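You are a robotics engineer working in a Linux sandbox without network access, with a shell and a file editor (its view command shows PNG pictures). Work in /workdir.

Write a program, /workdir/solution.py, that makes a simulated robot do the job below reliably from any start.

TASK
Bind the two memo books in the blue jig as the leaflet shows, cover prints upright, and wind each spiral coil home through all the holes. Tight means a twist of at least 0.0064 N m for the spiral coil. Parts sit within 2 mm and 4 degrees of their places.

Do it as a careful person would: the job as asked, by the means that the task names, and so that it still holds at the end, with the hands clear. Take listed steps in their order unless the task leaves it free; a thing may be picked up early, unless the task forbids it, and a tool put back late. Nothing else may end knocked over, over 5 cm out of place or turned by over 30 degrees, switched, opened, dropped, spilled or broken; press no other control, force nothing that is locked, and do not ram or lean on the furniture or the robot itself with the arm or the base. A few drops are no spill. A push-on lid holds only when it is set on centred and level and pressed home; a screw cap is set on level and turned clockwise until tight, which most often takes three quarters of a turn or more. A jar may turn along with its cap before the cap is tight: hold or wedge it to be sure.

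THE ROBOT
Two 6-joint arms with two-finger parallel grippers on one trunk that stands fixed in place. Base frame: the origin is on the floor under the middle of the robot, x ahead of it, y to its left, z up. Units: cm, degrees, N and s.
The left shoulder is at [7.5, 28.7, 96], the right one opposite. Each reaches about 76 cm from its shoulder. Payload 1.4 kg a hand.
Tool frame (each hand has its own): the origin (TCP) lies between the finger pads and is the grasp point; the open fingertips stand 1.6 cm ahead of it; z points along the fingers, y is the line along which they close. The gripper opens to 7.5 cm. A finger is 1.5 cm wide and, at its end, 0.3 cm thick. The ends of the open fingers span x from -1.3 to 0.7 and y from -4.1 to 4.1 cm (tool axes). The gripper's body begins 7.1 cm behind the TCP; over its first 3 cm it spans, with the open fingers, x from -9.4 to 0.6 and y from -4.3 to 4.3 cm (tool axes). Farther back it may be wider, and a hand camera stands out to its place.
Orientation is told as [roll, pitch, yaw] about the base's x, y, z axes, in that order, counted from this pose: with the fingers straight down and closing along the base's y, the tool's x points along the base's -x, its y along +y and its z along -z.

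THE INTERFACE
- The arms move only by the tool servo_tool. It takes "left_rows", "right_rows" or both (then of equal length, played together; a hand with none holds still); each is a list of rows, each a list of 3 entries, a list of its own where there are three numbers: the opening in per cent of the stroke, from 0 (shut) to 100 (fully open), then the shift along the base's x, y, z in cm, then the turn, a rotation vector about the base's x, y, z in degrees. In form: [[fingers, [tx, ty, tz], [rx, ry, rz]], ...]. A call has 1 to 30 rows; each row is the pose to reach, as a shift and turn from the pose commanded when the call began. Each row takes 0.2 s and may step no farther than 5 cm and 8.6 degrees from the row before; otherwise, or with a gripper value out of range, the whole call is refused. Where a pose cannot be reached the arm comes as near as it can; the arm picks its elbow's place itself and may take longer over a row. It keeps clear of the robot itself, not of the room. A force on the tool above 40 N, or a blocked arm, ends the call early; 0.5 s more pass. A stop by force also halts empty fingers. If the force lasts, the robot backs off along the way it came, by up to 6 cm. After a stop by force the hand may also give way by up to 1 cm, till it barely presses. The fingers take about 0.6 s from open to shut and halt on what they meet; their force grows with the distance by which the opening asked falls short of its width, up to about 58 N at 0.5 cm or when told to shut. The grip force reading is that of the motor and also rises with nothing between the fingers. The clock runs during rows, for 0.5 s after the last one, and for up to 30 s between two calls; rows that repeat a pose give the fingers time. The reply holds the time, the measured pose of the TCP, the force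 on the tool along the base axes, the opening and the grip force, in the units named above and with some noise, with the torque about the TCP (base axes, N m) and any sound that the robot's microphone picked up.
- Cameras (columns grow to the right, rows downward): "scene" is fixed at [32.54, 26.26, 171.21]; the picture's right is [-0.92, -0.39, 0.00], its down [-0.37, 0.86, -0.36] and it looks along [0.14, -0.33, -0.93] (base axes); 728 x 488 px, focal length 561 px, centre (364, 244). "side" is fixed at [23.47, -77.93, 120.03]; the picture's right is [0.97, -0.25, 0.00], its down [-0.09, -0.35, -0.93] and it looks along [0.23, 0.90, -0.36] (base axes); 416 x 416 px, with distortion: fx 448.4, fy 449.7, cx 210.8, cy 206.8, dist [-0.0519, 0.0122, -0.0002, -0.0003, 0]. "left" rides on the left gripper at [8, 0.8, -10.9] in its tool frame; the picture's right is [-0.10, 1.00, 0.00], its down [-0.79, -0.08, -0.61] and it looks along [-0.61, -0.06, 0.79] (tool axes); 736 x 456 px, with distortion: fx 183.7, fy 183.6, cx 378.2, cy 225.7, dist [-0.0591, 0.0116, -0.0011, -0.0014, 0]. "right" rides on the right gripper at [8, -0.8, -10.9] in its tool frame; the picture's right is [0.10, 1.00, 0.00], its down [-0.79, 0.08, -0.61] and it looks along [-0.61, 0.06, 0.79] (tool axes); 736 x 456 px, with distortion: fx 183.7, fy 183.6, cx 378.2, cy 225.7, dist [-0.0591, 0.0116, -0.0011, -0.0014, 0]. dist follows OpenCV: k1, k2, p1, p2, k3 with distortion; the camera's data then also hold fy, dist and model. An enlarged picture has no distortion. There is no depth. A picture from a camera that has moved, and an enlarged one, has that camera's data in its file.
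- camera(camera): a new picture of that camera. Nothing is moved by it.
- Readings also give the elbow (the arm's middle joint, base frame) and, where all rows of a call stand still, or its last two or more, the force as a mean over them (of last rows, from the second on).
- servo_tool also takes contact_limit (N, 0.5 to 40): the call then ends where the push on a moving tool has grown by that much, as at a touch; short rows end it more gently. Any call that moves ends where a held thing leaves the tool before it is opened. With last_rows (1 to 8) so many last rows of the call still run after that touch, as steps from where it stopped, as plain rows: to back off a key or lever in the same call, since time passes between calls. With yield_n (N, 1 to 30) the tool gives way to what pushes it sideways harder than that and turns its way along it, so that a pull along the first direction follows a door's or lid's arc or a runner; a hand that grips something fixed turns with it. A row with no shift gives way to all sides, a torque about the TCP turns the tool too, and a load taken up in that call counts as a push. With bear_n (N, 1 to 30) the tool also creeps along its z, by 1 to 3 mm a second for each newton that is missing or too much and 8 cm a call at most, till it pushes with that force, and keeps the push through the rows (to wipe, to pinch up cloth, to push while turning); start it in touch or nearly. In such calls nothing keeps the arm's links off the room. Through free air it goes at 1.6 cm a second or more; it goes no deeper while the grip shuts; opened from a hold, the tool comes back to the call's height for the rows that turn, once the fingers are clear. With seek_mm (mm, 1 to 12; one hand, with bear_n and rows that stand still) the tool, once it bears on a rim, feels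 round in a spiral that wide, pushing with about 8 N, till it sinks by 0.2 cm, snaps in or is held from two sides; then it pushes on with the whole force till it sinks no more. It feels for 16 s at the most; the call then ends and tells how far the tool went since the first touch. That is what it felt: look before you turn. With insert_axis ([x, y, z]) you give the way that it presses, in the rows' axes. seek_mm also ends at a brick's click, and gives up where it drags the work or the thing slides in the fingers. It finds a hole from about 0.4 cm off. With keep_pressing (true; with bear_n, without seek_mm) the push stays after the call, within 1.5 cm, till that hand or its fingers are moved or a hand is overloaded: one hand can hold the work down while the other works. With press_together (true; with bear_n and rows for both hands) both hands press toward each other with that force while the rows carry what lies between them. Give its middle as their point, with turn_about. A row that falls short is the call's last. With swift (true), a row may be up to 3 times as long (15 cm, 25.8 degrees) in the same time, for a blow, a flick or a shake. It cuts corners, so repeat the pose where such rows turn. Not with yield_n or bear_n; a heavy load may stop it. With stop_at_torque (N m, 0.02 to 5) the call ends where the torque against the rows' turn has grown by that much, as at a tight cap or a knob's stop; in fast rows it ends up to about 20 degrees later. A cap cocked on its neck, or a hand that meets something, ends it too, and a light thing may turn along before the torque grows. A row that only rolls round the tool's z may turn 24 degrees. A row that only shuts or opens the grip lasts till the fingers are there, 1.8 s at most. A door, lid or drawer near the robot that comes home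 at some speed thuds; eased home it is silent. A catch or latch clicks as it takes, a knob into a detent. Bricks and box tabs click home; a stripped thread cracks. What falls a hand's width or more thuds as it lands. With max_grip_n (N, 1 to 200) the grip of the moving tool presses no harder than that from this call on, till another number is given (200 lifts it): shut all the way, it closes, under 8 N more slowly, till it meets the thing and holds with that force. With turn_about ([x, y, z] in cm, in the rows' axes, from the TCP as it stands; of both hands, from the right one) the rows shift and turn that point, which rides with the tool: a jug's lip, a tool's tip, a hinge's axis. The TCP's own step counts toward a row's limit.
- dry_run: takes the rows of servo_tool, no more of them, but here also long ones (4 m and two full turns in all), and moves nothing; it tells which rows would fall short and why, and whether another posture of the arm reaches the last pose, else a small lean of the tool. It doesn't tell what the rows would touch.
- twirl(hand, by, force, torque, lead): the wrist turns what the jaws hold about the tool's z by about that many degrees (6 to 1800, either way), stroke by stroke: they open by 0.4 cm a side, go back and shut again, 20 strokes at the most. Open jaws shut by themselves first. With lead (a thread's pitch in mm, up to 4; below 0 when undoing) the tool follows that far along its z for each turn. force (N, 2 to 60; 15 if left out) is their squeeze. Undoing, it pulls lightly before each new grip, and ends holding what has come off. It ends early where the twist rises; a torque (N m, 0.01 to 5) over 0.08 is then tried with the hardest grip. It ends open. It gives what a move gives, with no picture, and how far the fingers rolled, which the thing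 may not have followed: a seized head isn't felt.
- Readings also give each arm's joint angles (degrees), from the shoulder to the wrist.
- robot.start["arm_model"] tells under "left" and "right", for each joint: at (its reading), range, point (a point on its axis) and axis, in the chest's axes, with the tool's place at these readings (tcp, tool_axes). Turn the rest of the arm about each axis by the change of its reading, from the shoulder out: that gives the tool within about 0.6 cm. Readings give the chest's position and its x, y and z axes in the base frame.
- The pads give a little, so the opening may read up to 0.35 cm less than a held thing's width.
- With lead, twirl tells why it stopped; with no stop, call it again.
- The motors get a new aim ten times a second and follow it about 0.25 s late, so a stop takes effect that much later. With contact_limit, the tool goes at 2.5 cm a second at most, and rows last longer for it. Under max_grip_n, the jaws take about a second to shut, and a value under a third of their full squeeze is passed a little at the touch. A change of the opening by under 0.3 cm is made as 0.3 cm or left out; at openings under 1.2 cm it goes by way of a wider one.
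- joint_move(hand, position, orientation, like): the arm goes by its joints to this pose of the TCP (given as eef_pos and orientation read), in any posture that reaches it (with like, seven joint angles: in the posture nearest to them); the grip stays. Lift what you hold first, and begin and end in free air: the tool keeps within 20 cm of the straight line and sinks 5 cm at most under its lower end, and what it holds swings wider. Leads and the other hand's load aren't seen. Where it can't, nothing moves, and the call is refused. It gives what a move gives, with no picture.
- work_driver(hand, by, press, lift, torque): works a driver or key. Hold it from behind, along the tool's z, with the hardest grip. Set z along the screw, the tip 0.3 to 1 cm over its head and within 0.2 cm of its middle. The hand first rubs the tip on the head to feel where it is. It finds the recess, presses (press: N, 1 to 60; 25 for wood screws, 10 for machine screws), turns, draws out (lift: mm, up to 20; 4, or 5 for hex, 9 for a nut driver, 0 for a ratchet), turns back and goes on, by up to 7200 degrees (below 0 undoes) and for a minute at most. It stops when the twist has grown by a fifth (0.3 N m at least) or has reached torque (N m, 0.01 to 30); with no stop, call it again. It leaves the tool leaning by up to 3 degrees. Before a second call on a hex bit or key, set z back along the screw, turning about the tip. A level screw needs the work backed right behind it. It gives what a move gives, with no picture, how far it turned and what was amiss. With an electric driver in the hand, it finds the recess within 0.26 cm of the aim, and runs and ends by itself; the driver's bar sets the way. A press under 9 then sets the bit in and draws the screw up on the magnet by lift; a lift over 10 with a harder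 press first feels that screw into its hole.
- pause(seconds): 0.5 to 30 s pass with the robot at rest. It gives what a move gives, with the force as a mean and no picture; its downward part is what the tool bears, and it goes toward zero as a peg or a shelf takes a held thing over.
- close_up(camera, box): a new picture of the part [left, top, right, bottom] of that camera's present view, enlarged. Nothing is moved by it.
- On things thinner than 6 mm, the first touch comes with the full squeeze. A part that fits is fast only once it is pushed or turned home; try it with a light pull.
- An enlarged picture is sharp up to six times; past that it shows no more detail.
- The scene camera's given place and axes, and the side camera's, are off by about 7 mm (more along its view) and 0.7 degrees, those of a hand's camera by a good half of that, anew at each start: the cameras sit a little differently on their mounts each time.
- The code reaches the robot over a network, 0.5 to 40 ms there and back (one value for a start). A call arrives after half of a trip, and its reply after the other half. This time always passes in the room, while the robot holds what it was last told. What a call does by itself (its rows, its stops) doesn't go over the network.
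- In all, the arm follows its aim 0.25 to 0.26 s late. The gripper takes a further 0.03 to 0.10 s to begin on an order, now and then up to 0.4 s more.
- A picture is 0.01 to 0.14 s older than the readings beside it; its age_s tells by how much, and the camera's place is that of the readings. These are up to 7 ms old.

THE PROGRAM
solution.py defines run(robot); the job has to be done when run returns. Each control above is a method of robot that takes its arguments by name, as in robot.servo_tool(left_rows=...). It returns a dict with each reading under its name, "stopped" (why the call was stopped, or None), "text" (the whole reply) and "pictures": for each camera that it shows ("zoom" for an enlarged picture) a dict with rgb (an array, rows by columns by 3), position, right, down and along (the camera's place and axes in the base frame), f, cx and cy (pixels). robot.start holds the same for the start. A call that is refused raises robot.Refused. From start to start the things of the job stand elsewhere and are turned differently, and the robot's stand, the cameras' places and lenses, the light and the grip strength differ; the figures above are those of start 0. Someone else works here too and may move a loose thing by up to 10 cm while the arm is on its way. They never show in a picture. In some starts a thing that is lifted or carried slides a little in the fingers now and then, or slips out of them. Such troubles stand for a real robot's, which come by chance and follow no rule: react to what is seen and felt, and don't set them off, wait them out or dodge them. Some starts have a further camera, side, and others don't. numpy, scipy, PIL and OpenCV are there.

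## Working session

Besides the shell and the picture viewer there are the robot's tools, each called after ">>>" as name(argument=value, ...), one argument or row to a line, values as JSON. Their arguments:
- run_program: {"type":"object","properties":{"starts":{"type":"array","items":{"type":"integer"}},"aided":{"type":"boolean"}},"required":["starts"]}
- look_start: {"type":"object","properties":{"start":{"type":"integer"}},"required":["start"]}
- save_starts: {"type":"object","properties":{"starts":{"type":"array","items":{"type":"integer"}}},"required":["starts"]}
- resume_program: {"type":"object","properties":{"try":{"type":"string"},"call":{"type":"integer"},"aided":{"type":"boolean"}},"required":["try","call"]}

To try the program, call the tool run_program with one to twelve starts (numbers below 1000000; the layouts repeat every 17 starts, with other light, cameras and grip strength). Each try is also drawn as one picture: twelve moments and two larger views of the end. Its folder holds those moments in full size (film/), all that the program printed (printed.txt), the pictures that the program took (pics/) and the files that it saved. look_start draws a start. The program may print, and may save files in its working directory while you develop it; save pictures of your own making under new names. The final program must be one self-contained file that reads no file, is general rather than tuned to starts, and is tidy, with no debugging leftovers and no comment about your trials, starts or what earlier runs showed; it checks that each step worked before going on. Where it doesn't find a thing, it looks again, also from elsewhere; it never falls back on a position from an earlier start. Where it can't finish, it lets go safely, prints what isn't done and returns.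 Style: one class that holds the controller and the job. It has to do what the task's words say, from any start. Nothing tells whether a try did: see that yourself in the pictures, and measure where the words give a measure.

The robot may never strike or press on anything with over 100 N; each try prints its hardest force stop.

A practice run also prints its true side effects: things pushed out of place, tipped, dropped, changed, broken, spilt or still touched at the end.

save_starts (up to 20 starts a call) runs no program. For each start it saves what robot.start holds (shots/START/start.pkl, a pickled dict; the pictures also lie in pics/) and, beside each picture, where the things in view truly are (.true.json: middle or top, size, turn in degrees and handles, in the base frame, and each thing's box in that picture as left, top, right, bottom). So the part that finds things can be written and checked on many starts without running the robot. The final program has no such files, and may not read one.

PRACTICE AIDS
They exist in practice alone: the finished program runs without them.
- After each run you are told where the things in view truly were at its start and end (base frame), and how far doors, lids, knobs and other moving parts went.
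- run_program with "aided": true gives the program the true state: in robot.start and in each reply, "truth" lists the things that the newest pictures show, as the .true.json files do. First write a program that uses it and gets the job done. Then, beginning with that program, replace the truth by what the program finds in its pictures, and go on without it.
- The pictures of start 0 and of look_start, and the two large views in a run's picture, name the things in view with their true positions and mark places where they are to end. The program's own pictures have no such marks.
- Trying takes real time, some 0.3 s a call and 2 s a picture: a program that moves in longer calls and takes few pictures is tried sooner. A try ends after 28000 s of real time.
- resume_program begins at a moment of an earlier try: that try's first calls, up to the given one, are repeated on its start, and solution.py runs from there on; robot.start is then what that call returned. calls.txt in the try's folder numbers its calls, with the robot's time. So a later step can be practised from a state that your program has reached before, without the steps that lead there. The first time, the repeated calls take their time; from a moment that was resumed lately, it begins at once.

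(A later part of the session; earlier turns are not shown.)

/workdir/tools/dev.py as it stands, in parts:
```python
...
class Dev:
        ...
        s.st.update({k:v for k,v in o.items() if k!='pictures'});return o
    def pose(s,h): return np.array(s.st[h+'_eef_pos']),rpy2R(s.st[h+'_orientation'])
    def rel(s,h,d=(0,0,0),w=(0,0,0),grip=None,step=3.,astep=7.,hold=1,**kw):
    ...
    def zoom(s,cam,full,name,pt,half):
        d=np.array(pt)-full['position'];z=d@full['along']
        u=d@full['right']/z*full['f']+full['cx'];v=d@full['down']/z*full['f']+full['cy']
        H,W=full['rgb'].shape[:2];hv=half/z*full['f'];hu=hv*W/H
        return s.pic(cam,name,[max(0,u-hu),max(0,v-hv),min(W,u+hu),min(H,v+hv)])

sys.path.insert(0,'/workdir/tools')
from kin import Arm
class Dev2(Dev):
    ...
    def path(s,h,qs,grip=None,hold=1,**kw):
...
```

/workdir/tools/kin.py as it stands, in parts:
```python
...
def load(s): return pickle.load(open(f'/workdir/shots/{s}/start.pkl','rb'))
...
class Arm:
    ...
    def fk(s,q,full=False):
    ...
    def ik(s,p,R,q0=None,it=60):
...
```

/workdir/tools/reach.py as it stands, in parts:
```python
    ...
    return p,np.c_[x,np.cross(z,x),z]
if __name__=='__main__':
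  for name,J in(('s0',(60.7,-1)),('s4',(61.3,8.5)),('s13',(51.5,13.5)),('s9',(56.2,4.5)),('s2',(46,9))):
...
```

View /workdir/v/a.png

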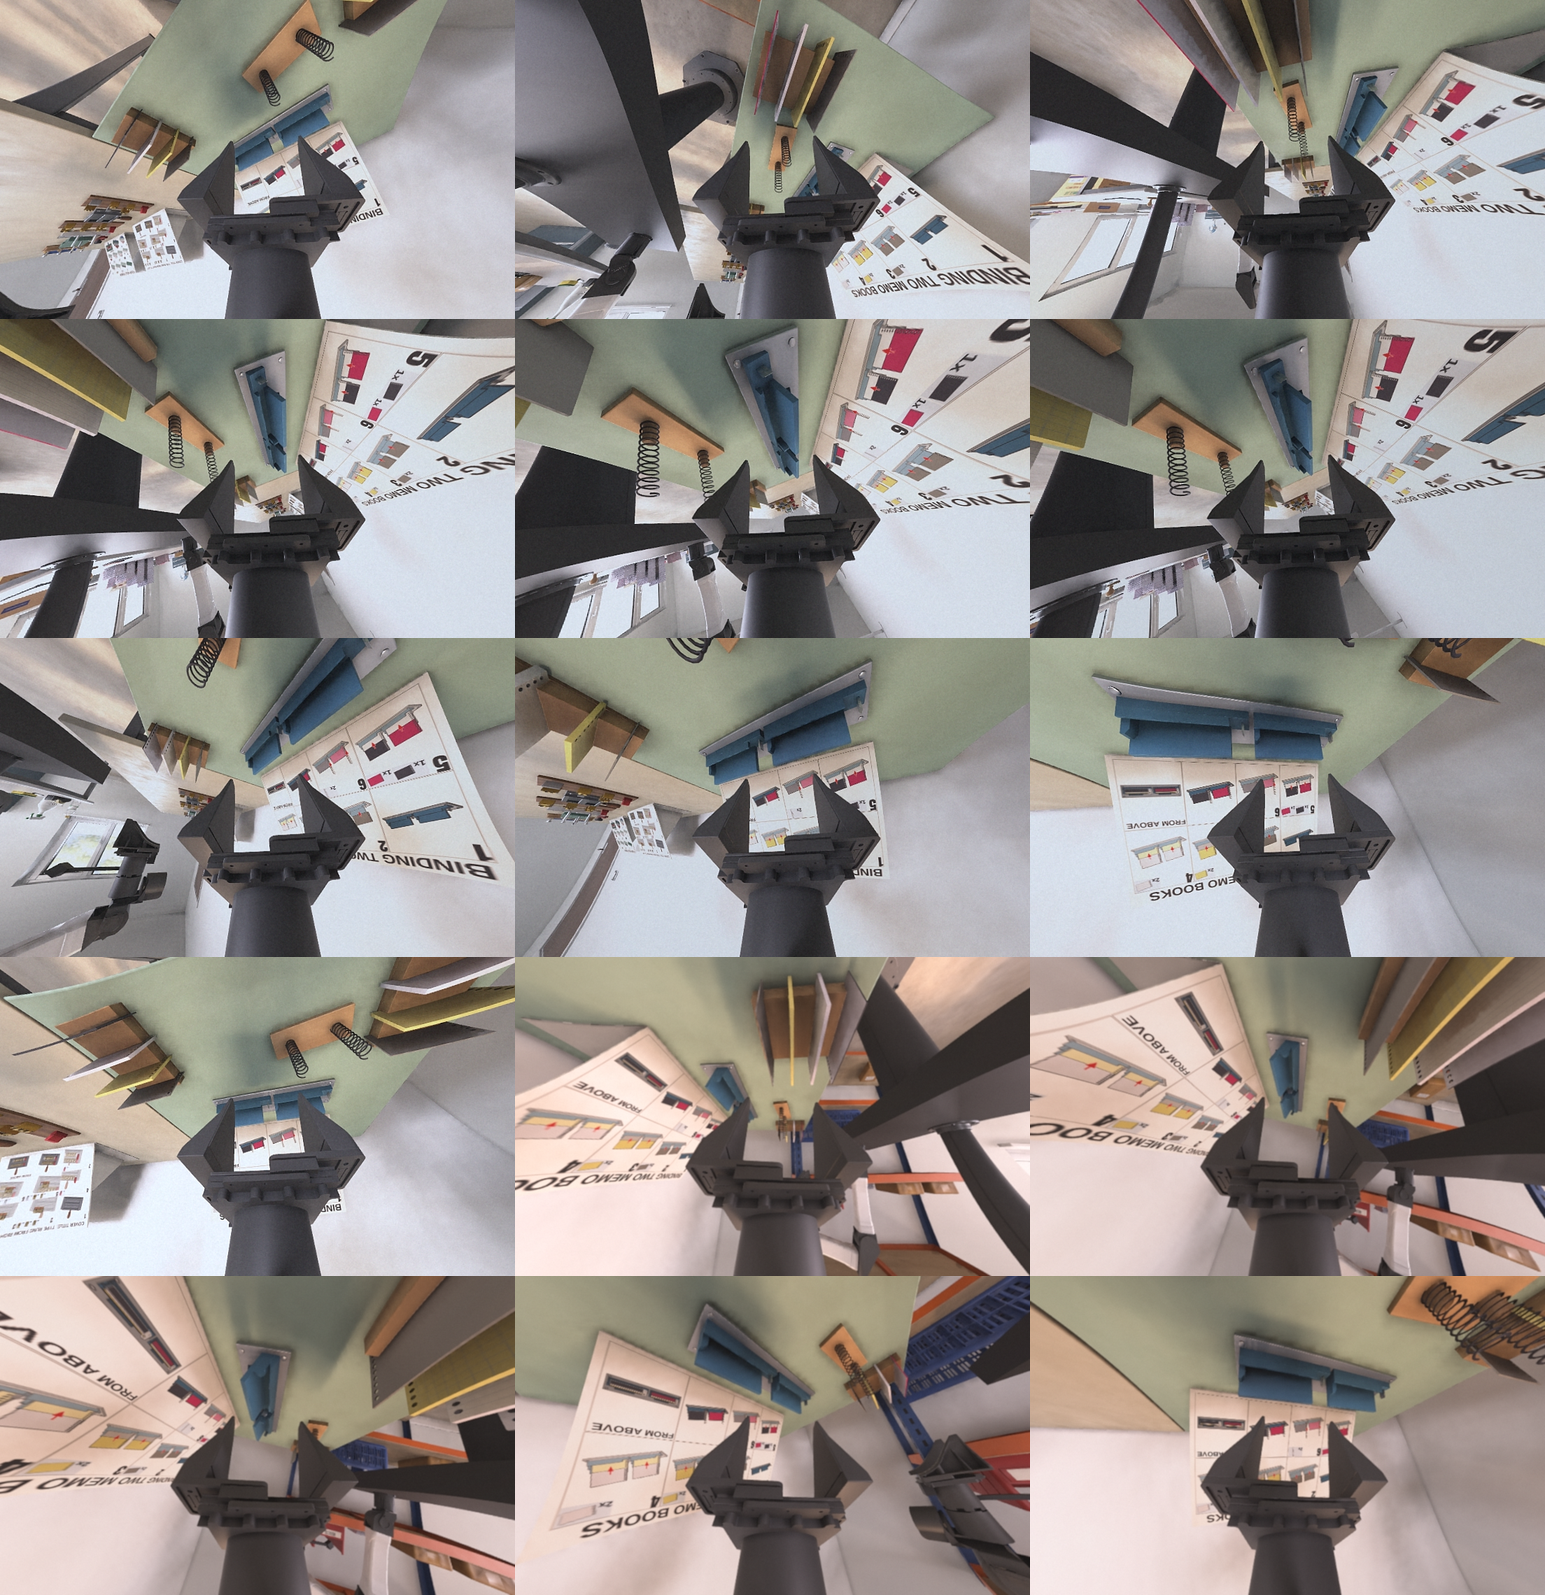

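```bash
cd /workdir; cat > tools/core.py <<'EOF'
from types import SimpleNamespace as Record

import cv2
import numpy as np
from scipy.spatial import ConvexHull
from scipy.spatial.transform import Rotation

X, Y, Z = np.eye(3)


# ---------------------------------------------------------------- poses

def turn(vector):
    """Rotation matrix of a rotation vector in degrees."""
    return cv2.Rodrigues(np.radians(np.asarray(vector, float)))[0]


def turn_vector(matrix):
    return Rotation.from_matrix(matrix[:3, :3]).as_rotvec(degrees=True)


def pose(point=(0, 0, 0), axes=np.eye(3)):
    T = np.eye(4)
    T[:3, :3], T[:3, 3] = axes, point
    return T


def nudge(x):
    """Pose of a shift x[:3] and a turn x[3:6]."""
    return pose(x[:3], turn(x[3:6]))


def gap(A, B):
    """The nudge that takes pose A to pose B, in A's axes."""
    D = inverse(A) @ B
    return np.r_[D[:3, 3], turn_vector(D)]


def inverse(T):
    return pose(-T[:3, 3] @ T[:3, :3], T[:3, :3].T)


def carry(T, points):
    return np.asarray(points, float) @ T[:3, :3].T + T[:3, 3]


def unit(v):
    return v / np.maximum(np.linalg.norm(v, axis=-1, keepdims=True), 1e-9)


def slopes(function, x, step=0.01):
    """Value and Jacobian of a function."""
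    value = function(x)
    return value, np.stack([(function(x + step * e) - value) / step for e in np.eye(len(x))], -1)


# ---------------------------------------------------------------- solids

def box(xs, ys, zs):
    return np.array([(x, y, z) for x in xs for y in ys for z in zs], float)


def within(planes, points, margin=0.0):
    return np.any([(points @ p[:, :3].T + p[:, 3] < margin).all(1) for p in planes], 0)


def solid(parts, spacing=0.3):
    """A union of convex parts [(corners, tint)], with points along its sharp edges."""
    planes, rows = [], []
    for corners, tint in parts:
        corners = np.asarray(corners, float)
        faces = np.unique(ConvexHull(corners).equations.round(6), axis=0)
        planes.append(faces)
        on = np.abs(corners @ faces[:, :3].T + faces[:, 3]) < 1e-3
        for i, j in zip(*np.triu_indices(len(corners), 1)):
            both = faces[on[i] & on[j], :3]
            if len(both) == 2:
                run = corners[j] - corners[i]
                count = max(1, round(np.linalg.norm(run) / spacing))
                rows += [(corners[i] + run * (k + 0.5) / count, unit(run), both[0], both[1], tint)
                         for k in range(count)]
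    point, along, one, other, tint = map(np.array, zip(*rows))
    keep = np.ones(len(point), bool)
    for a, b in ((one, other), (other, one)):
        beyond = point + 0.03 * unit(b - a * (a * b).sum(1, keepdims=True))
        keep &= ~within(planes, beyond - 0.005 * a) | within(planes, beyond + 0.01 * a)
    return Record(planes=planes, tints=[t for _, t in parts], corners=np.vstack([c for c, _ in parts]),
                  point=point[keep], along=along[keep], one=one[keep], other=other[keep], tint=tint[keep])


def first_hit(body, eye, points, margin=0.0):
    """For rays from eye through points: how far (1 is at the point) the body is met, and in which tint."""
    rays = points - eye
    best, tint = np.full(len(points), np.inf), np.full(len(points), -1)
    for faces, own in zip(body.planes, body.tints):
        rate = rays @ faces[:, :3].T
        at = (margin - faces[:, :3] @ eye - faces[:, 3]) / np.where(rate == 0, 1e-9, rate)
        enter = np.where(rate < 0, at, 0).max(1).clip(0)
        hit = (enter < np.where(rate >= 0, at, np.inf).min(1)) & (enter < best)
        best[hit], tint[hit] = enter[hit], own
    return best, tint


# ---------------------------------------------------------------- pictures

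ANY, TABLE, BLUE, WOOD, YELLOW, RED, NEUTRAL = range(-1, 6)


def view_of(picture):
    u, _, v = np.linalg.svd(np.array([picture["right"], picture["down"], picture["along"]]).T)
    return Record(rgb=picture["rgb"], place=pose(picture["position"], u @ v), dist=picture.get("dist"),
                  f=np.array([picture["f"], picture.get("fy", picture["f"])]),
                  centre=np.array([picture["cx"], picture["cy"]]) - 0.5,
                  size=np.array(picture["rgb"].shape[1::-1]),
                  log=cv2.GaussianBlur(np.log(picture["rgb"].astype(np.float32) + 6), (0, 0), 0.8))


def project(view, points):
    """Pixels of points given in the camera's axes."""
    x = points[..., :2] / np.maximum(points[..., 2:], 0.3)
    if view.dist is not None:
        k1, k2, p1, p2, _ = view.dist
        a, b = x[..., 0], x[..., 1]
        r = a * a + b * b
        g = 1 + k1 * r + k2 * r * r
        x = np.stack([a * g + 2 * p1 * a * b + p2 * (r + 2 * a * a),
                      b * g + p1 * (r + 2 * b * b) + 2 * p2 * a * b], -1)
    return x * view.f + view.centre


def read(image, pixels):
    pixels = pixels.astype(np.float32)
    return cv2.remap(image, pixels[..., 0], pixels[..., 1], cv2.INTER_LINEAR, borderMode=cv2.BORDER_REPLICATE)


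def chroma(log):
    return log[..., [0, 2]] - log[..., [1]]


def table_chroma(view):
    c = chroma(view.log[::3, ::3]).reshape(-1, 2)[view.log[::3, ::3, 1].ravel() > 4.2]
    green = (c.sum(1) < -0.12) & (np.abs(c[:, 0] - c[:, 1]) < 0.36) & (c[:, 0] < 0.02)
    return np.median(c[green], 0) if green.sum() > 100 else np.array([-0.1, -0.17])


def likeness(c, tint):
    """How well colours c (red and blue against the table's) suit a tint, 0 to 1."""
    a, b = c[..., 0], c[..., 1]
    x = {TABLE: 0.17 - np.hypot(a, b), BLUE: np.minimum(b - a - 0.33, -a - 0.08),
         WOOD: np.minimum(a - 0.3, 0.03 - b), YELLOW: np.minimum(-0.2 - b, 0.34 - a),
         RED: np.minimum(a - 0.5, b - 0.1), NEUTRAL: np.minimum(0.3 - np.abs(a - b), a + b - 0.12)}[tint]
    return 1 / (1 + np.exp(np.clip(-x / 0.04, -30, 30)))


def edge_points(view, body, place, others, limit):
    """The edge points of a body (place: its pose in the camera) that show, with the tints beside them."""
    eye = inverse(place)[:3, 3]
    ray = eye - body.point
    a, b = (body.one * ray).sum(1) > 0, (body.other * ray).sum(1) > 0
    seen = carry(place, body.point)
    pixel = project(view, seen)
    pick = np.flatnonzero((a | b) & (seen[:, 2] > 2) & (pixel > 3).all(1) & (pixel < view.size - 4).all(1))
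    pick = pick[first_hit(body, eye, body.point[pick], -0.01)[0] > 1]
    for other, at, margin in others:
        pick = pick[first_hit(other, inverse(at)[:3, 3], carry(inverse(at), seen[pick]), margin)[0] > 1]
    if len(pick) > limit:
        pick = pick[np.linspace(0, len(pick) - 1, limit).astype(int)]
    point = body.point[pick]
    out = unit(np.cross(body.along[pick], ray[pick]))
    run = unit(project(view, carry(place, point + 0.01 * body.along[pick])) - pixel[pick])
    normal = run[:, ::-1] * [-1, 1]
    out *= np.sign(((project(view, carry(place, point + 0.01 * out)) - pixel[pick]) * normal).sum(1))[:, None]
    sides = []
    for sign in (-1, 1):
        beside = point + sign * out * 3 * seen[pick, 2:] / view.f[0]
        depth, tint = first_hit(body, eye, beside)
        for other, at, _ in others:
            d, t = first_hit(other, inverse(at)[:3, 3], carry(inverse(at) @ place, beside))
            depth, tint = np.minimum(d, depth), np.where(d < depth, t, tint)
        sides.append(tint)
    return point, pixel[pick], normal, sides


def edge_peaks(view, pixel, normal, sides, reach, count=6):
    """The likeliest edges across each point: their offsets in pixels and their weights."""
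    steps = np.arange(-reach - 4, reach + 5.0)
    line = pixel[:, None] + steps[:, None] * normal[:, None]
    run = (normal[:, ::-1] * [-1, 1])[:, None]
    colour = sum(read(view.log, line + k * run) for k in (-3, -1.5, 0, 1.5, 3)) / 5
    rise = np.linalg.norm(colour[:, 2:] - colour[:, :-2], axis=2)
    before, here, after = rise[:, 2:-4], rise[:, 3:-3], rise[:, 4:-2]
    floor = 1.5 * np.median(rise) + 0.01
    weight = ((here >= after) & (here > before)) * np.clip((here - floor) / (here + 0.08), 0, 1)
    c = chroma(colour) - view.table
    for side, near, far in ((sides[0], c[:, 1:-7], c[:, 7:-1]), (sides[1], c[:, 7:-1], c[:, 1:-7])):
        for tint in np.unique(side[side != ANY]):
            rows = side == tint
            weight[rows] *= 0.1 + 0.9 * likeness(near[rows], tint)
            rows &= sides[0] != sides[1]
            if tint != NEUTRAL:
                weight[rows] *= 1 - 0.8 * likeness(far[rows], tint)
    offset = steps[4:-4] + np.clip(0.5 * (before - after) / np.minimum(before - 2 * here + after, -1e-6), -0.5, 0.5)
    best = np.argsort(-weight, 1)[:, :count]
    return np.take_along_axis(offset, best, 1), np.take_along_axis(weight, best, 1)


def settle(sights, x0, cov, tries=60, limit=450):
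    """Find the unknowns x (prior x0, cov) with which the bodies' edges lie on those in the pictures.

    A sight is (view, body, function from x to the body's pose in the camera, other bodies that may hide it).
    Gives x, the information gained on it, and the share of the edges that were found."""
    random = np.random.default_rng(0)
    prior, x, spread = np.linalg.inv(cov), np.array(x0, float), cov
    gained, share = 0 * prior, 0.0
    for stage in range(4):
        found = []
        for view, body, place, others in sights:
            point, pixel, normal, sides = edge_points(view, body, place(x), others(x), limit)
            if len(point) >= 5:
                J = slopes(lambda v: (project(view, carry(place(v), point)) * normal).sum(1), x)[1]
                reach = int(np.clip(2.5 * np.percentile(np.sqrt(((J @ spread) * J).sum(1)), 80), 5, 110))
                found.append((J, *edge_peaks(view, pixel, normal, sides, reach), np.full(len(J), reach)))
        if not found:
            return np.array(x0, float), 0 * prior, 0.0
        J, offset, weight, reach = (np.concatenate(part).astype(np.float32) for part in zip(*found))
        step = random.multivariate_normal(0 * x, spread, tries if reach.max() > 6 else 1)
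        step[0] = 0
        for width in np.geomspace(max(reach.mean() / 4, 1.5), 0.9, 12):
            miss = offset - (step @ J.T).astype(np.float32)[..., None]
            pull = weight * np.exp(-0.5 * (miss / width) ** 2)
            total = pull.sum(2)
            trust = 0.3 / width ** 2 / (total + 0.15)
            gained = np.einsum("kn,ni,nj->kij", total * trust, J, J, optimize=True)
            away = x + step - x0
            score = 0.3 * np.log(total + 0.15).sum(1) - 0.5 * ((away @ prior) * away).sum(1)
            step += np.linalg.solve(gained + prior, (((pull * miss).sum(2) * trust) @ J - away @ prior)[..., None])[..., 0]
            best = np.argsort(-score)[:max(1, int(len(step) * 0.8))]
            step, gained, total = step[best], gained[best], total[best]
        x, gained, share = x + step[0], gained[0], float((total[0] > 0.15).mean())
        spread = np.linalg.inv(prior + gained / (300, 30, 3, 1)[stage])
    return x, gained, share


# ---------------------------------------------------------------- the things of the job

LEAN = 15.0
SHEET = (12.7, 7.6)


def station(k):
    """A trough of the jig: x into its back wall, y from its end stop to the holes, z up the wall."""
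    return pose((-0.43, -14.35 + 15.5 * k, 1.55), turn(Y * LEAN))


def jig_parts():
    parts = [(box((-3.95, 3.95), (-15.85, 15.85), (0.02, 0.75)), NEUTRAL)]
    for k in (0, 1):
        low = lambda x: (x * np.sin(np.radians(LEAN)) - 0.8) / np.cos(np.radians(LEAN))
        local = [box((0, 0.82), (-0.82, 11.24), (0, 4.97)),
                 [(x, y, z) for x in (-1.87, 0.82) for y in (-0.82, 13.97) for z in (0, low(x))],
                 [(x, y, z) for y in (-0.82, 11.24)
                  for x, z in ((-1.24, 0), (-1.87, 0), (-1.87, 1.28), (-1.64, 1.28), (-1.24, 0.64))],
                 [(x, y, z) for x in (0, -1.24)
                  for y, z in ((-0.82, 0), (0, 0), (0, 2.27), (-0.41, 2.97), (-0.82, 2.97))],
                 [(x, y, z) for y in (1.77, 8.8) for x, z in ((0.82, low(0.82)), (0.82, 4.12), (3.14, low(3.14)))]]
        parts += [(carry(station(k), corners), BLUE) for corners in local]
    return parts
EOF
cat > tools/t_jig.py <<'EOF'
import sys,pickle,glob,time
sys.path.insert(0,'/workdir/tools')
from core import *
np.set_printoptions(precision=2,suppress=True,linewidth=200)
JIG=solid(jig_parts())
def hand_solid(op):
    P=[(box((-9.4,.8),(-4.4,4.4),(-18,-6.8)),NEUTRAL)]
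    for s in(-1,1):
        P.append(([(x,s*(op/2+y),z) for z,xs,ys in((1.6,(-.7,.6),(0,.3)),(-6,(-5,1),(0,3.6)),(-8,(-9,1),(0,3.8))) for x in xs for y in ys],NEUTRAL))
    return solid(P,50)
def toolT(st,h): return pose(st[h+'_eef_pos'],Rotation.from_euler('xyz',st[h+'_orientation'],degrees=True).as_matrix()@np.diag([-1.,1,-1]))
def overlay(view,items):
    im=((view.rgb/255.)**.75*255).astype('u1')
    for body,T,oth,col in items:
        for u,v in edge_points(view,body,T,oth,5000)[1]:cv2.circle(im,(int(round(u)),int(round(v))),1,col,-1)
    return im
def sheet(ims,out,cols=3,scale=.7):
    M=[]
    for im in ims:
        m=np.zeros((488,736,3),'u1');m[:im.shape[0],:im.shape[1]]=im;M.append(cv2.resize(m,None,fx=scale,fy=scale,interpolation=cv2.INTER_AREA))
    M+=[M[0]*0]*(-len(M)%cols)
    cv2.imwrite(out,np.vstack([np.hstack(M[i:i+cols]) for i in range(0,len(M),cols)])[...,::-1])
if __name__=='__main__':
  for run in sys.argv[1:]:
    log,J,start=pickle.load(open(run+'/log.pkl','rb'));ims=[];out=[]
    v=view_of(pickle.load(open(run+'/scenez.pkl','rb')));v.table=table_chroma(view_of(pickle.load(open(run+'/scene.pkl','rb'))))
    C=inverse(v.place);W=pose(J)
    x,G,sh=settle([(v,JIG,lambda x:C@W@nudge(x),lambda x:[])],np.zeros(6),np.diag([1.5,1.5,.7,.6,.6,1.5])**2)
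    print('scene',x,sh,v.table);ims.append(overlay(v,[(JIG,C@W@nudge(x),[],(255,0,0))]));W=pose(J+x[:3]*[1,1,0])
    for f in sorted(glob.glob(run+'/z??_*.pkl')):
        p=pickle.load(open(f,'rb'));h=f.split('_')[-1][:-4];v=view_of(p);v.table=table_chroma(view_of(pickle.load(open(f.replace('/z','/f'),'rb'))))
        T=toolT(p['st'],h);M=inverse(T)@v.place;oth=[(hand_solid(7.5),inverse(M),.5)]
        place=lambda x:inverse(T@nudge(x)@M)@W
        t=time.time();x,G,sh=settle([(v,JIG,place,lambda x:oth)],np.zeros(6),np.diag([1.,1,1,2.5,2.5,2.5])**2)
        print(f[-14:],x,'sd',np.sqrt(np.diag(np.linalg.inv(G+np.eye(6)*.1))),round(sh,2),round(time.time()-t,1),v.table)
        ims.append(overlay(v,[(JIG,place(x),oth,(255,0,0))]));out.append((h,p['st'],T,M,x,G,sh))
    pickle.dump((W,out),open(run+'/fits.pkl','wb'))
    sheet(ims,'/workdir/v/a.png',5,.5)
EOF
python3 tools/t_jig.py runs/007_start9
```

```text
scene [ 0.12  1.85 -2.94  0.48  0.34 -0.17] 0.38222222222222224 [-0.1  -0.17]
9/z00_left.pkl [ 0.94 -0.39  0.07 -0.3  -1.77  4.25] sd [0.13 0.3  0.15 0.47 0.39 0.45] 0.73 0.1 [-0.03 -0.13]
9/z01_left.pkl [ 0.7  -0.92 -0.33 -1.28 -1.33  4.09] sd [0.18 0.14 0.1  0.35 0.49 0.17] 0.66 0.1 [-0.04 -0.13]
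9/z02_left.pkl [ 1.19 -0.65 -2.34  0.93  0.61  3.81] sd [0.5  0.77 0.75 1.59 1.11 0.74] 0.64 0.0 [-0.04 -0.13]
9/z03_left.pkl [-0.55 -0.65 -0.16 -0.63  0.23  4.7 ] sd [0.07 0.08 0.09 0.22 0.17 0.14] 0.58 0.1 [-0.03 -0.14]
9/z04_left.pkl [-0.55 -0.5  -0.31 -0.25 -0.07  4.37] sd [0.06 0.07 0.07 0.22 0.2  0.13] 0.78 0.1 [-0.04 -0.12]
9/z05_left.pkl [-0.46 -0.49 -0.3  -0.3   0.08  4.31] sd [0.03 0.05 0.05 0.21 0.17 0.13] 0.66 0.1 [-0.04 -0.11]
9/z06_left.pkl [-0.61 -0.59 -0.2  -0.08 -0.03  4.39] sd [0.04 0.05 0.05 0.21 0.17 0.13] 0.76 0.1 [-0.04 -0.11]
9/z07_left.pkl [ 0.11 -0.52 -0.34 -0.56 -0.07  4.47] sd [0.07 0.07 0.03 0.22 0.22 0.14] 0.65 0.1 [-0.04 -0.13]
9/z08_left.pkl [ 0.51 -0.39 -0.52 -0.6  -0.52  4.5 ] sd [0.07 0.04 0.03 0.18 0.36 0.1 ] 0.6 0.1 [-0.04 -0.14]
9/z09_left.pkl [ 0.74  0.2  -0.76  0.1  -1.21  3.92] sd [0.08 0.05 0.05 0.2  0.37 0.13] 0.61 0.1 [-0.04 -0.13]
9/z10_left.pkl [ 0.61 -0.58 -0.46 -0.73 -0.77  4.66] sd [0.07 0.04 0.03 0.17 0.37 0.09] 0.63 0.1 [-0.04 -0.14]
9/z11_left.pkl [ 1.04 -0.48  0.   -0.81 -1.79  4.15] sd [0.19 0.13 0.15 0.3  0.66 0.2 ] 0.66 0.1 [-0.04 -0.13]
9/z12_left.pkl [ 0.82 -0.33  0.15 -0.43 -1.89  4.23] sd [0.13 0.16 0.15 0.29 0.45 0.25] 0.73 0.1 [-0.03 -0.13]
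/z13_right.pkl [ 1.25 -0.93  0.53  0.13 -2.72  6.89] sd [0.2  0.14 0.22 0.23 0.59 0.21] 0.52 0.1 [ 0.01 -0.14]
/z14_right.pkl [ 1.99 -0.48  0.01  0.77 -2.79  6.28] sd [0.26 0.24 0.16 0.56 0.8  0.27] 0.48 0.1 [ 0.01 -0.13]
/z15_right.pkl [ 1.17  1.78  1.06  1.1  -6.09  2.77] sd [0.74 1.04 0.69 1.7  1.47 1.31] 0.48 0.1 [ 0.01 -0.14]
/z16_right.pkl [ 1.26  1.46 -0.59  1.1   0.77  6.31] sd [0.11 0.15 0.13 0.42 0.18 0.28] 0.41 0.1 [ 0.   -0.13]
/z17_right.pkl [ 1.01  1.19 -1.13  0.79  1.08  6.64] sd [0.07 0.11 0.13 0.37 0.26 0.21] 0.46 0.1 [-0.01 -0.12]
/z18_right.pkl [ 1.03  1.14 -1.    0.88  0.99  6.5 ] sd [0.05 0.07 0.1  0.35 0.26 0.23] 0.37 0.1 [-0.01 -0.11]
/z19_right.pkl [ 0.81  1.27 -0.97  0.58  0.89  6.43] sd [0.05 0.08 0.11 0.34 0.24 0.22] 0.37 0.1 [-0.01 -0.12]
/z20_right.pkl [ 1.57  0.27 -0.72  1.63 -0.98  6.1 ] sd [0.11 0.12 0.04 0.34 0.34 0.25] 0.43 0.1 [ 0.01 -0.14]
/z21_right.pkl [ 1.43 -0.52 -0.68  0.88 -2.19  6.34] sd [0.11 0.06 0.04 0.22 0.54 0.15] 0.49 0.1 [ 0.01 -0.14]
/z22_right.pkl [ 1.44 -0.53 -0.67  0.89 -2.21  6.32] sd [0.11 0.06 0.04 0.22 0.54 0.15] 0.48 0.1 [ 0.01 -0.14]
/z23_right.pkl [ 1.58 -0.75  0.31  0.4  -3.4   6.92] sd [0.2  0.13 0.17 0.3  0.68 0.2 ] 0.57 0.1 [ 0.01 -0.13]
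/z24_right.pkl [ 1.18 -0.93  0.76  0.05 -2.92  6.6 ] sd [0.18 0.14 0.22 0.24 0.59 0.22] 0.54 0.1 [ 0.01 -0.14]
```

View /workdir/v/a.png

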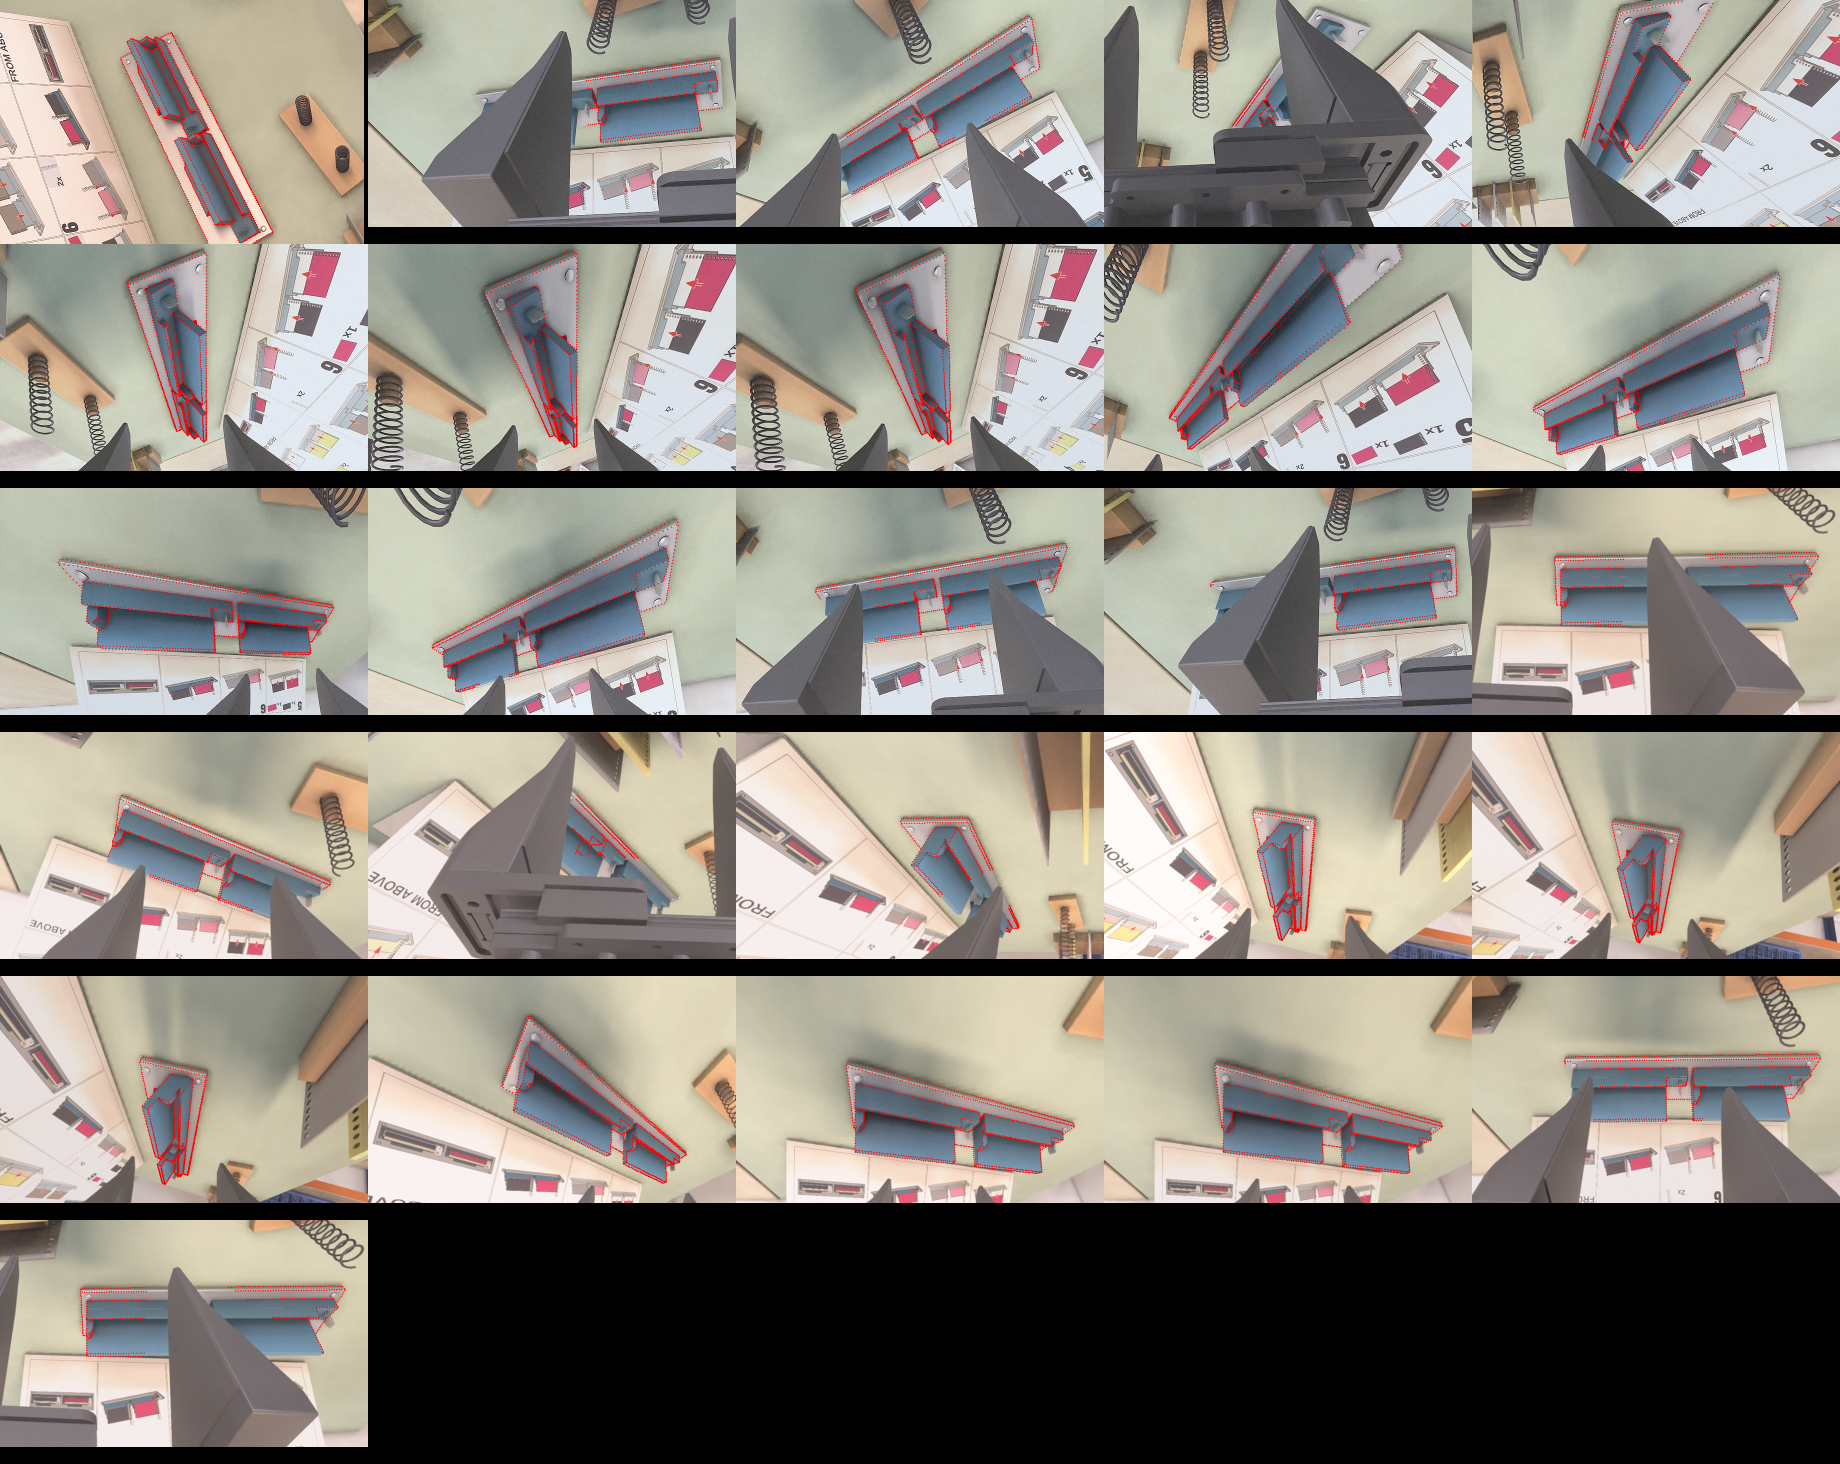

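```bash
cd /workdir; python3 - <<'EOF'
s=open('tools/core.py').read()
a=s.index('def table_chroma');b=s.index('def likeness')
s=s[:a]+'''def table_chroma(view, points):
    """The table's colour in a picture, from points (in the camera's axes) that mostly lie on it."""
    pixel = project(view, points)
    pixel = pixel[(points[:, 2] > 2) & (pixel > 0).all(1) & (pixel < view.size).all(1)]
    c = chroma(read(view.log, pixel[None])[0])
    c = c[c.sum(1) < np.median(c.sum(1))]
    return np.median(c, 0)


'''+s[b:]
open('tools/core.py','w').write(s)
s=open('tools/t_jig.py').read()
s=s.replace("if __name__","""def tc(f,J):
    v=view_of(pickle.load(open(f,'rb')));g=np.array([(x,y,74) for x in np.arange(J[0]-20,J[0]-4,.7) for y in np.arange(J[1]-22,J[1]+22,.7)])
    return table_chroma(v,carry(inverse(v.place),g))
if __name__""")
s=s.replace("table_chroma(view_of(pickle.load(open(run+'/scene.pkl','rb'))))","tc(run+'/scene.pkl',J)").replace("table_chroma(view_of(pickle.load(open(f.replace('/z','/f'),'rb'))))","tc(f.replace('/z','/f'),J)")
s=s.replace("        print(f[-14:]","        if 0:print(f[-14:]")
open('tools/t_jig.py','w').write(s)
EOF
python3 tools/t_jig.py runs/007_start9 runs/007_start4 runs/007_start10
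cat > tools/t_cal.py <<'EOF'
from t_jig import *
from kin import Arm
from scipy.optimize import least_squares
def sag(A,q):
    p,R,P,Ax=A.fk(q,True);masses=[(1,P[1]*.5+P[2]*.5,1.3),(2,P[2]*.5+P[3]*.5,1.),(3,P[3]*.5+P[4]*.5,.5),(4,P[5],.4),(5,p-R[:,2]*10-R[:,0]*3,.8)]
    return np.array([sum(m*np.cross(c-P[j],-Z)@Ax[j] for k,c,m in masses if k>=j) for j in range(6)])*.0981
for run in sys.argv[1:]:
  W,out=pickle.load(open(run+'/fits.pkl','rb'));log,J,start=pickle.load(open(run+'/log.pkl','rb'))
  for h in('left','right'):
    A=Arm(start,h);D=[]
    for hh,st,T,M,x,G,sh in out:
        if hh!=h or np.sqrt(np.diag(np.linalg.inv(G+np.eye(6)*.1)))[:3].max()>.35:continue
        q=A.ik(T[:3,3],T[:3,:3],np.array(st[h+'_joint angles'])[[0,1,3,4,5,6]])[0]
        l=[e for e in log if e[0]==h and e[1]<=st['time']][-1]
        D.append((q,T@nudge(x),np.linalg.cholesky(np.linalg.inv(np.linalg.inv(G+np.eye(6)*.1)+np.diag([.03]*3+[.05]*3)**2)).T,sag(A,q),np.sign(l[2]-q)))
    for name,ss,sb in(('offs',1e-4,1e-4),('sag',.5,1e-4),('sag+back',.5,.3)):
        sig=np.r_[[2]*5,4,[1]*3,[.3]*3,[.3]*3,[ss]*6,[sb]*6]
        def res(z,raw=False):
            t=z*sig;r=[]
            for q,T,L,g,b in D:
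                p,R=A.fk(q+t[:6]+t[15:21]*g+t[21:27]*b);e=gap(pose(p+t[6:9],R)@nudge(t[9:15]),T);r.append(e if raw else L@e)
            return np.array(r) if raw else np.r_[np.ravel(r),z]
        s=least_squares(res,np.zeros(27),loss='soft_l1');t=s.x*sig
        print(run[-7:],h,len(D),name,'cost',round(s.cost,1),'rms',np.sqrt((res(s.x,True)**2).mean(0)))
        if name!='offs':print('     off',t[:6],'base',t[6:9],'mount',t[9:15],'sag',t[15:21],'back',t[21:] if sb>.1 else '')
EOF
cd tools; python3 t_cal.py ../runs/007_start9 ../runs/007_start4 ../runs/007_start10
```

```text
scene [ 0.12  1.88 -2.87  0.6   0.26 -0.15] 0.8 [ 0.07 -0.21]
scene [ 0.21  0.28  0.34 -0.3   0.94  0.07] 0.8133333333333334 [-0.02 -0.15]
scene [ 0.78  0.72 -1.   -0.34 -0.13  0.32] 0.8155555555555556 [ 0.05 -0.17]
_start9 left 12 offs cost 62.3 rms [0.25 0.15 0.23 0.37 0.84 0.23]
_start9 left 12 sag cost 54.7 rms [0.23 0.18 0.22 0.41 0.78 0.24]
     off [-0.19 -0.44  0.01 -0.8   0.08 -4.61] base [-0.83 -0.52  0.26] mount [-0.11 -0.18 -0.16 -0.27 -0.19  0.03] sag [-0.    0.03  0.1   0.37  0.79  0.12] back 
_start9 left 12 sag+back cost 39.7 rms [0.23 0.19 0.21 0.38 0.81 0.24]
     off [-0.   -0.94  0.33 -0.45  0.14 -4.42] base [-0.68 -0.43 -0.11] mount [-0.16 -0.15 -0.36 -0.29 -0.17  0.03] sag [0.   0.05 0.03 0.27 0.52 0.12] back [-0.08 -0.12 -0.08 -0.04 -0.06 -0.01]
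_start9 right 11 offs cost 55.8 rms [0.35 0.15 0.3  0.42 1.24 0.36]
_start9 right 11 sag cost 47.7 rms [0.37 0.13 0.29 0.38 1.25 0.36]
     off [-0.05 -2.77  2.64 -1.2   1.05  6.71] base [-0.84 -0.73 -0.48] mount [ 0.07 -0.29 -0.21 -0.2  -0.11  0.04] sag [ 0.    0.13 -0.15  0.2   0.3  -0.  ] back 
_start9 right 11 sag+back cost 39.6 rms [0.35 0.13 0.27 0.38 1.28 0.38]
     off [ 0.29 -2.33  1.53  0.29  1.    7.01] base [-0.98 -1.18 -1.06] mount [-0.03 -0.25 -0.18 -0.13 -0.06  0.03] sag [ 0.    0.13 -0.32  0.25  0.56  0.01] back [-0.06 -0.03 -0.   -0.14  0.06  0.02]
_start4 left 12 offs cost 78.4 rms [0.18 0.16 0.14 0.3  0.5  0.37]
_start4 left 12 sag cost 61.0 rms [0.13 0.17 0.13 0.29 0.5  0.37]
     off [-0.62 -1.39 -3.29 -1.73 -2.05 -0.61] base [-1.22 -0.33 -0.13] mount [ 0.16  0.33  0.3  -0.68 -0.4  -0.01] sag [ 0.    0.03  0.74 -0.25  1.23  0.17] back 
_start4 left 12 sag+back cost 41.8 rms [0.13 0.15 0.09 0.28 0.48 0.37]
     off [-0.55 -1.27 -1.89 -1.46 -1.97 -0.56] base [-1.32 -0.33 -0.32] mount [ 0.15  0.33  0.2  -0.61 -0.41 -0.01] sag [ 0.    0.04  0.38 -0.02  1.06  0.24] back [-0.07 -0.06  0.01  0.    0.05  0.05]
_start4 right 4 offs cost 16.3 rms [0.11 0.03 0.16 0.19 0.11 0.21]
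_start4 right 4 sag cost 15.3 rms [0.1  0.04 0.16 0.16 0.1  0.16]
     off [-0.75 -0.47  0.56 -3.93 -1.04 -1.14] base [-1.83 -0.47  0.31] mount [ 0.    0.   -0.08 -0.02 -0.02 -0.01] sag [-0.    0.    0.25  0.18 -0.07  0.04] back 
_start4 right 4 sag+back cost 4.1 rms [0.06 0.01 0.06 0.08 0.15 0.1 ]
     off [-0.23 -0.82 -0.61 -1.63 -0.86 -0.66] base [-1.86 -0.91 -0.63] mount [ 0.06  0.01 -0.02  0.05 -0.04 -0.  ] sag [ 0.    0.05 -0.01  0.33 -0.02 -0.  ] back [-0.14 -0.08 -0.05  0.03 -0.02 -0.04]
start10 left 12 offs cost 65.5 rms [0.39 0.15 0.32 0.36 1.26 0.25]
start10 left 12 sag cost 58.7 rms [0.36 0.16 0.32 0.39 1.17 0.26]
     off [-0.49 -1.05  0.16  0.02 -1.16 -1.76] base [-0.49 -0.72 -0.26] mount [ 0.23 -0.2   0.07 -0.24  0.14  0.02] sag [0.   0.03 0.07 0.29 0.49 0.16] back 
start10 left 12 sag+back cost 42.8 rms [0.34 0.15 0.32 0.37 1.2  0.25]
     off [-0.27 -0.99 -0.59  0.17 -1.1  -1.57] base [-0.57 -0.57 -0.22] mount [ 0.22 -0.18  0.09 -0.22  0.15  0.02] sag [-0.    0.06  0.16  0.04  0.56  0.23] back [-0.07 -0.07  0.02 -0.02  0.02  0.07]
start10 right 11 offs cost 42.4 rms [0.25 0.19 0.23 0.45 0.73 0.3 ]
start10 right 11 sag cost 38.8 rms [0.26 0.21 0.22 0.47 0.75 0.29]
     off [-0.26 -1.45  1.46 -4.1   0.81 -1.44] base [-2.56 -0.79 -0.29] mount [-0.18  0.19 -0.03 -0.11 -0.14 -0.02] sag [-0.    0.1  -0.24  0.04  0.13 -0.  ] back 
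start10 right 11 sag+back cost 32.8 rms [0.25 0.2  0.21 0.47 0.78 0.36]
     off [ 0.07 -0.85  0.65 -4.25  0.81 -1.18] base [-2.55 -1.08 -0.13] mount [-0.23  0.17 -0.    0.   -0.11 -0.02] sag [ 0.    0.08 -0.14  0.04  0.31 -0.04] back [-0.1  -0.03 -0.02 -0.05 -0.05 -0.03]
```

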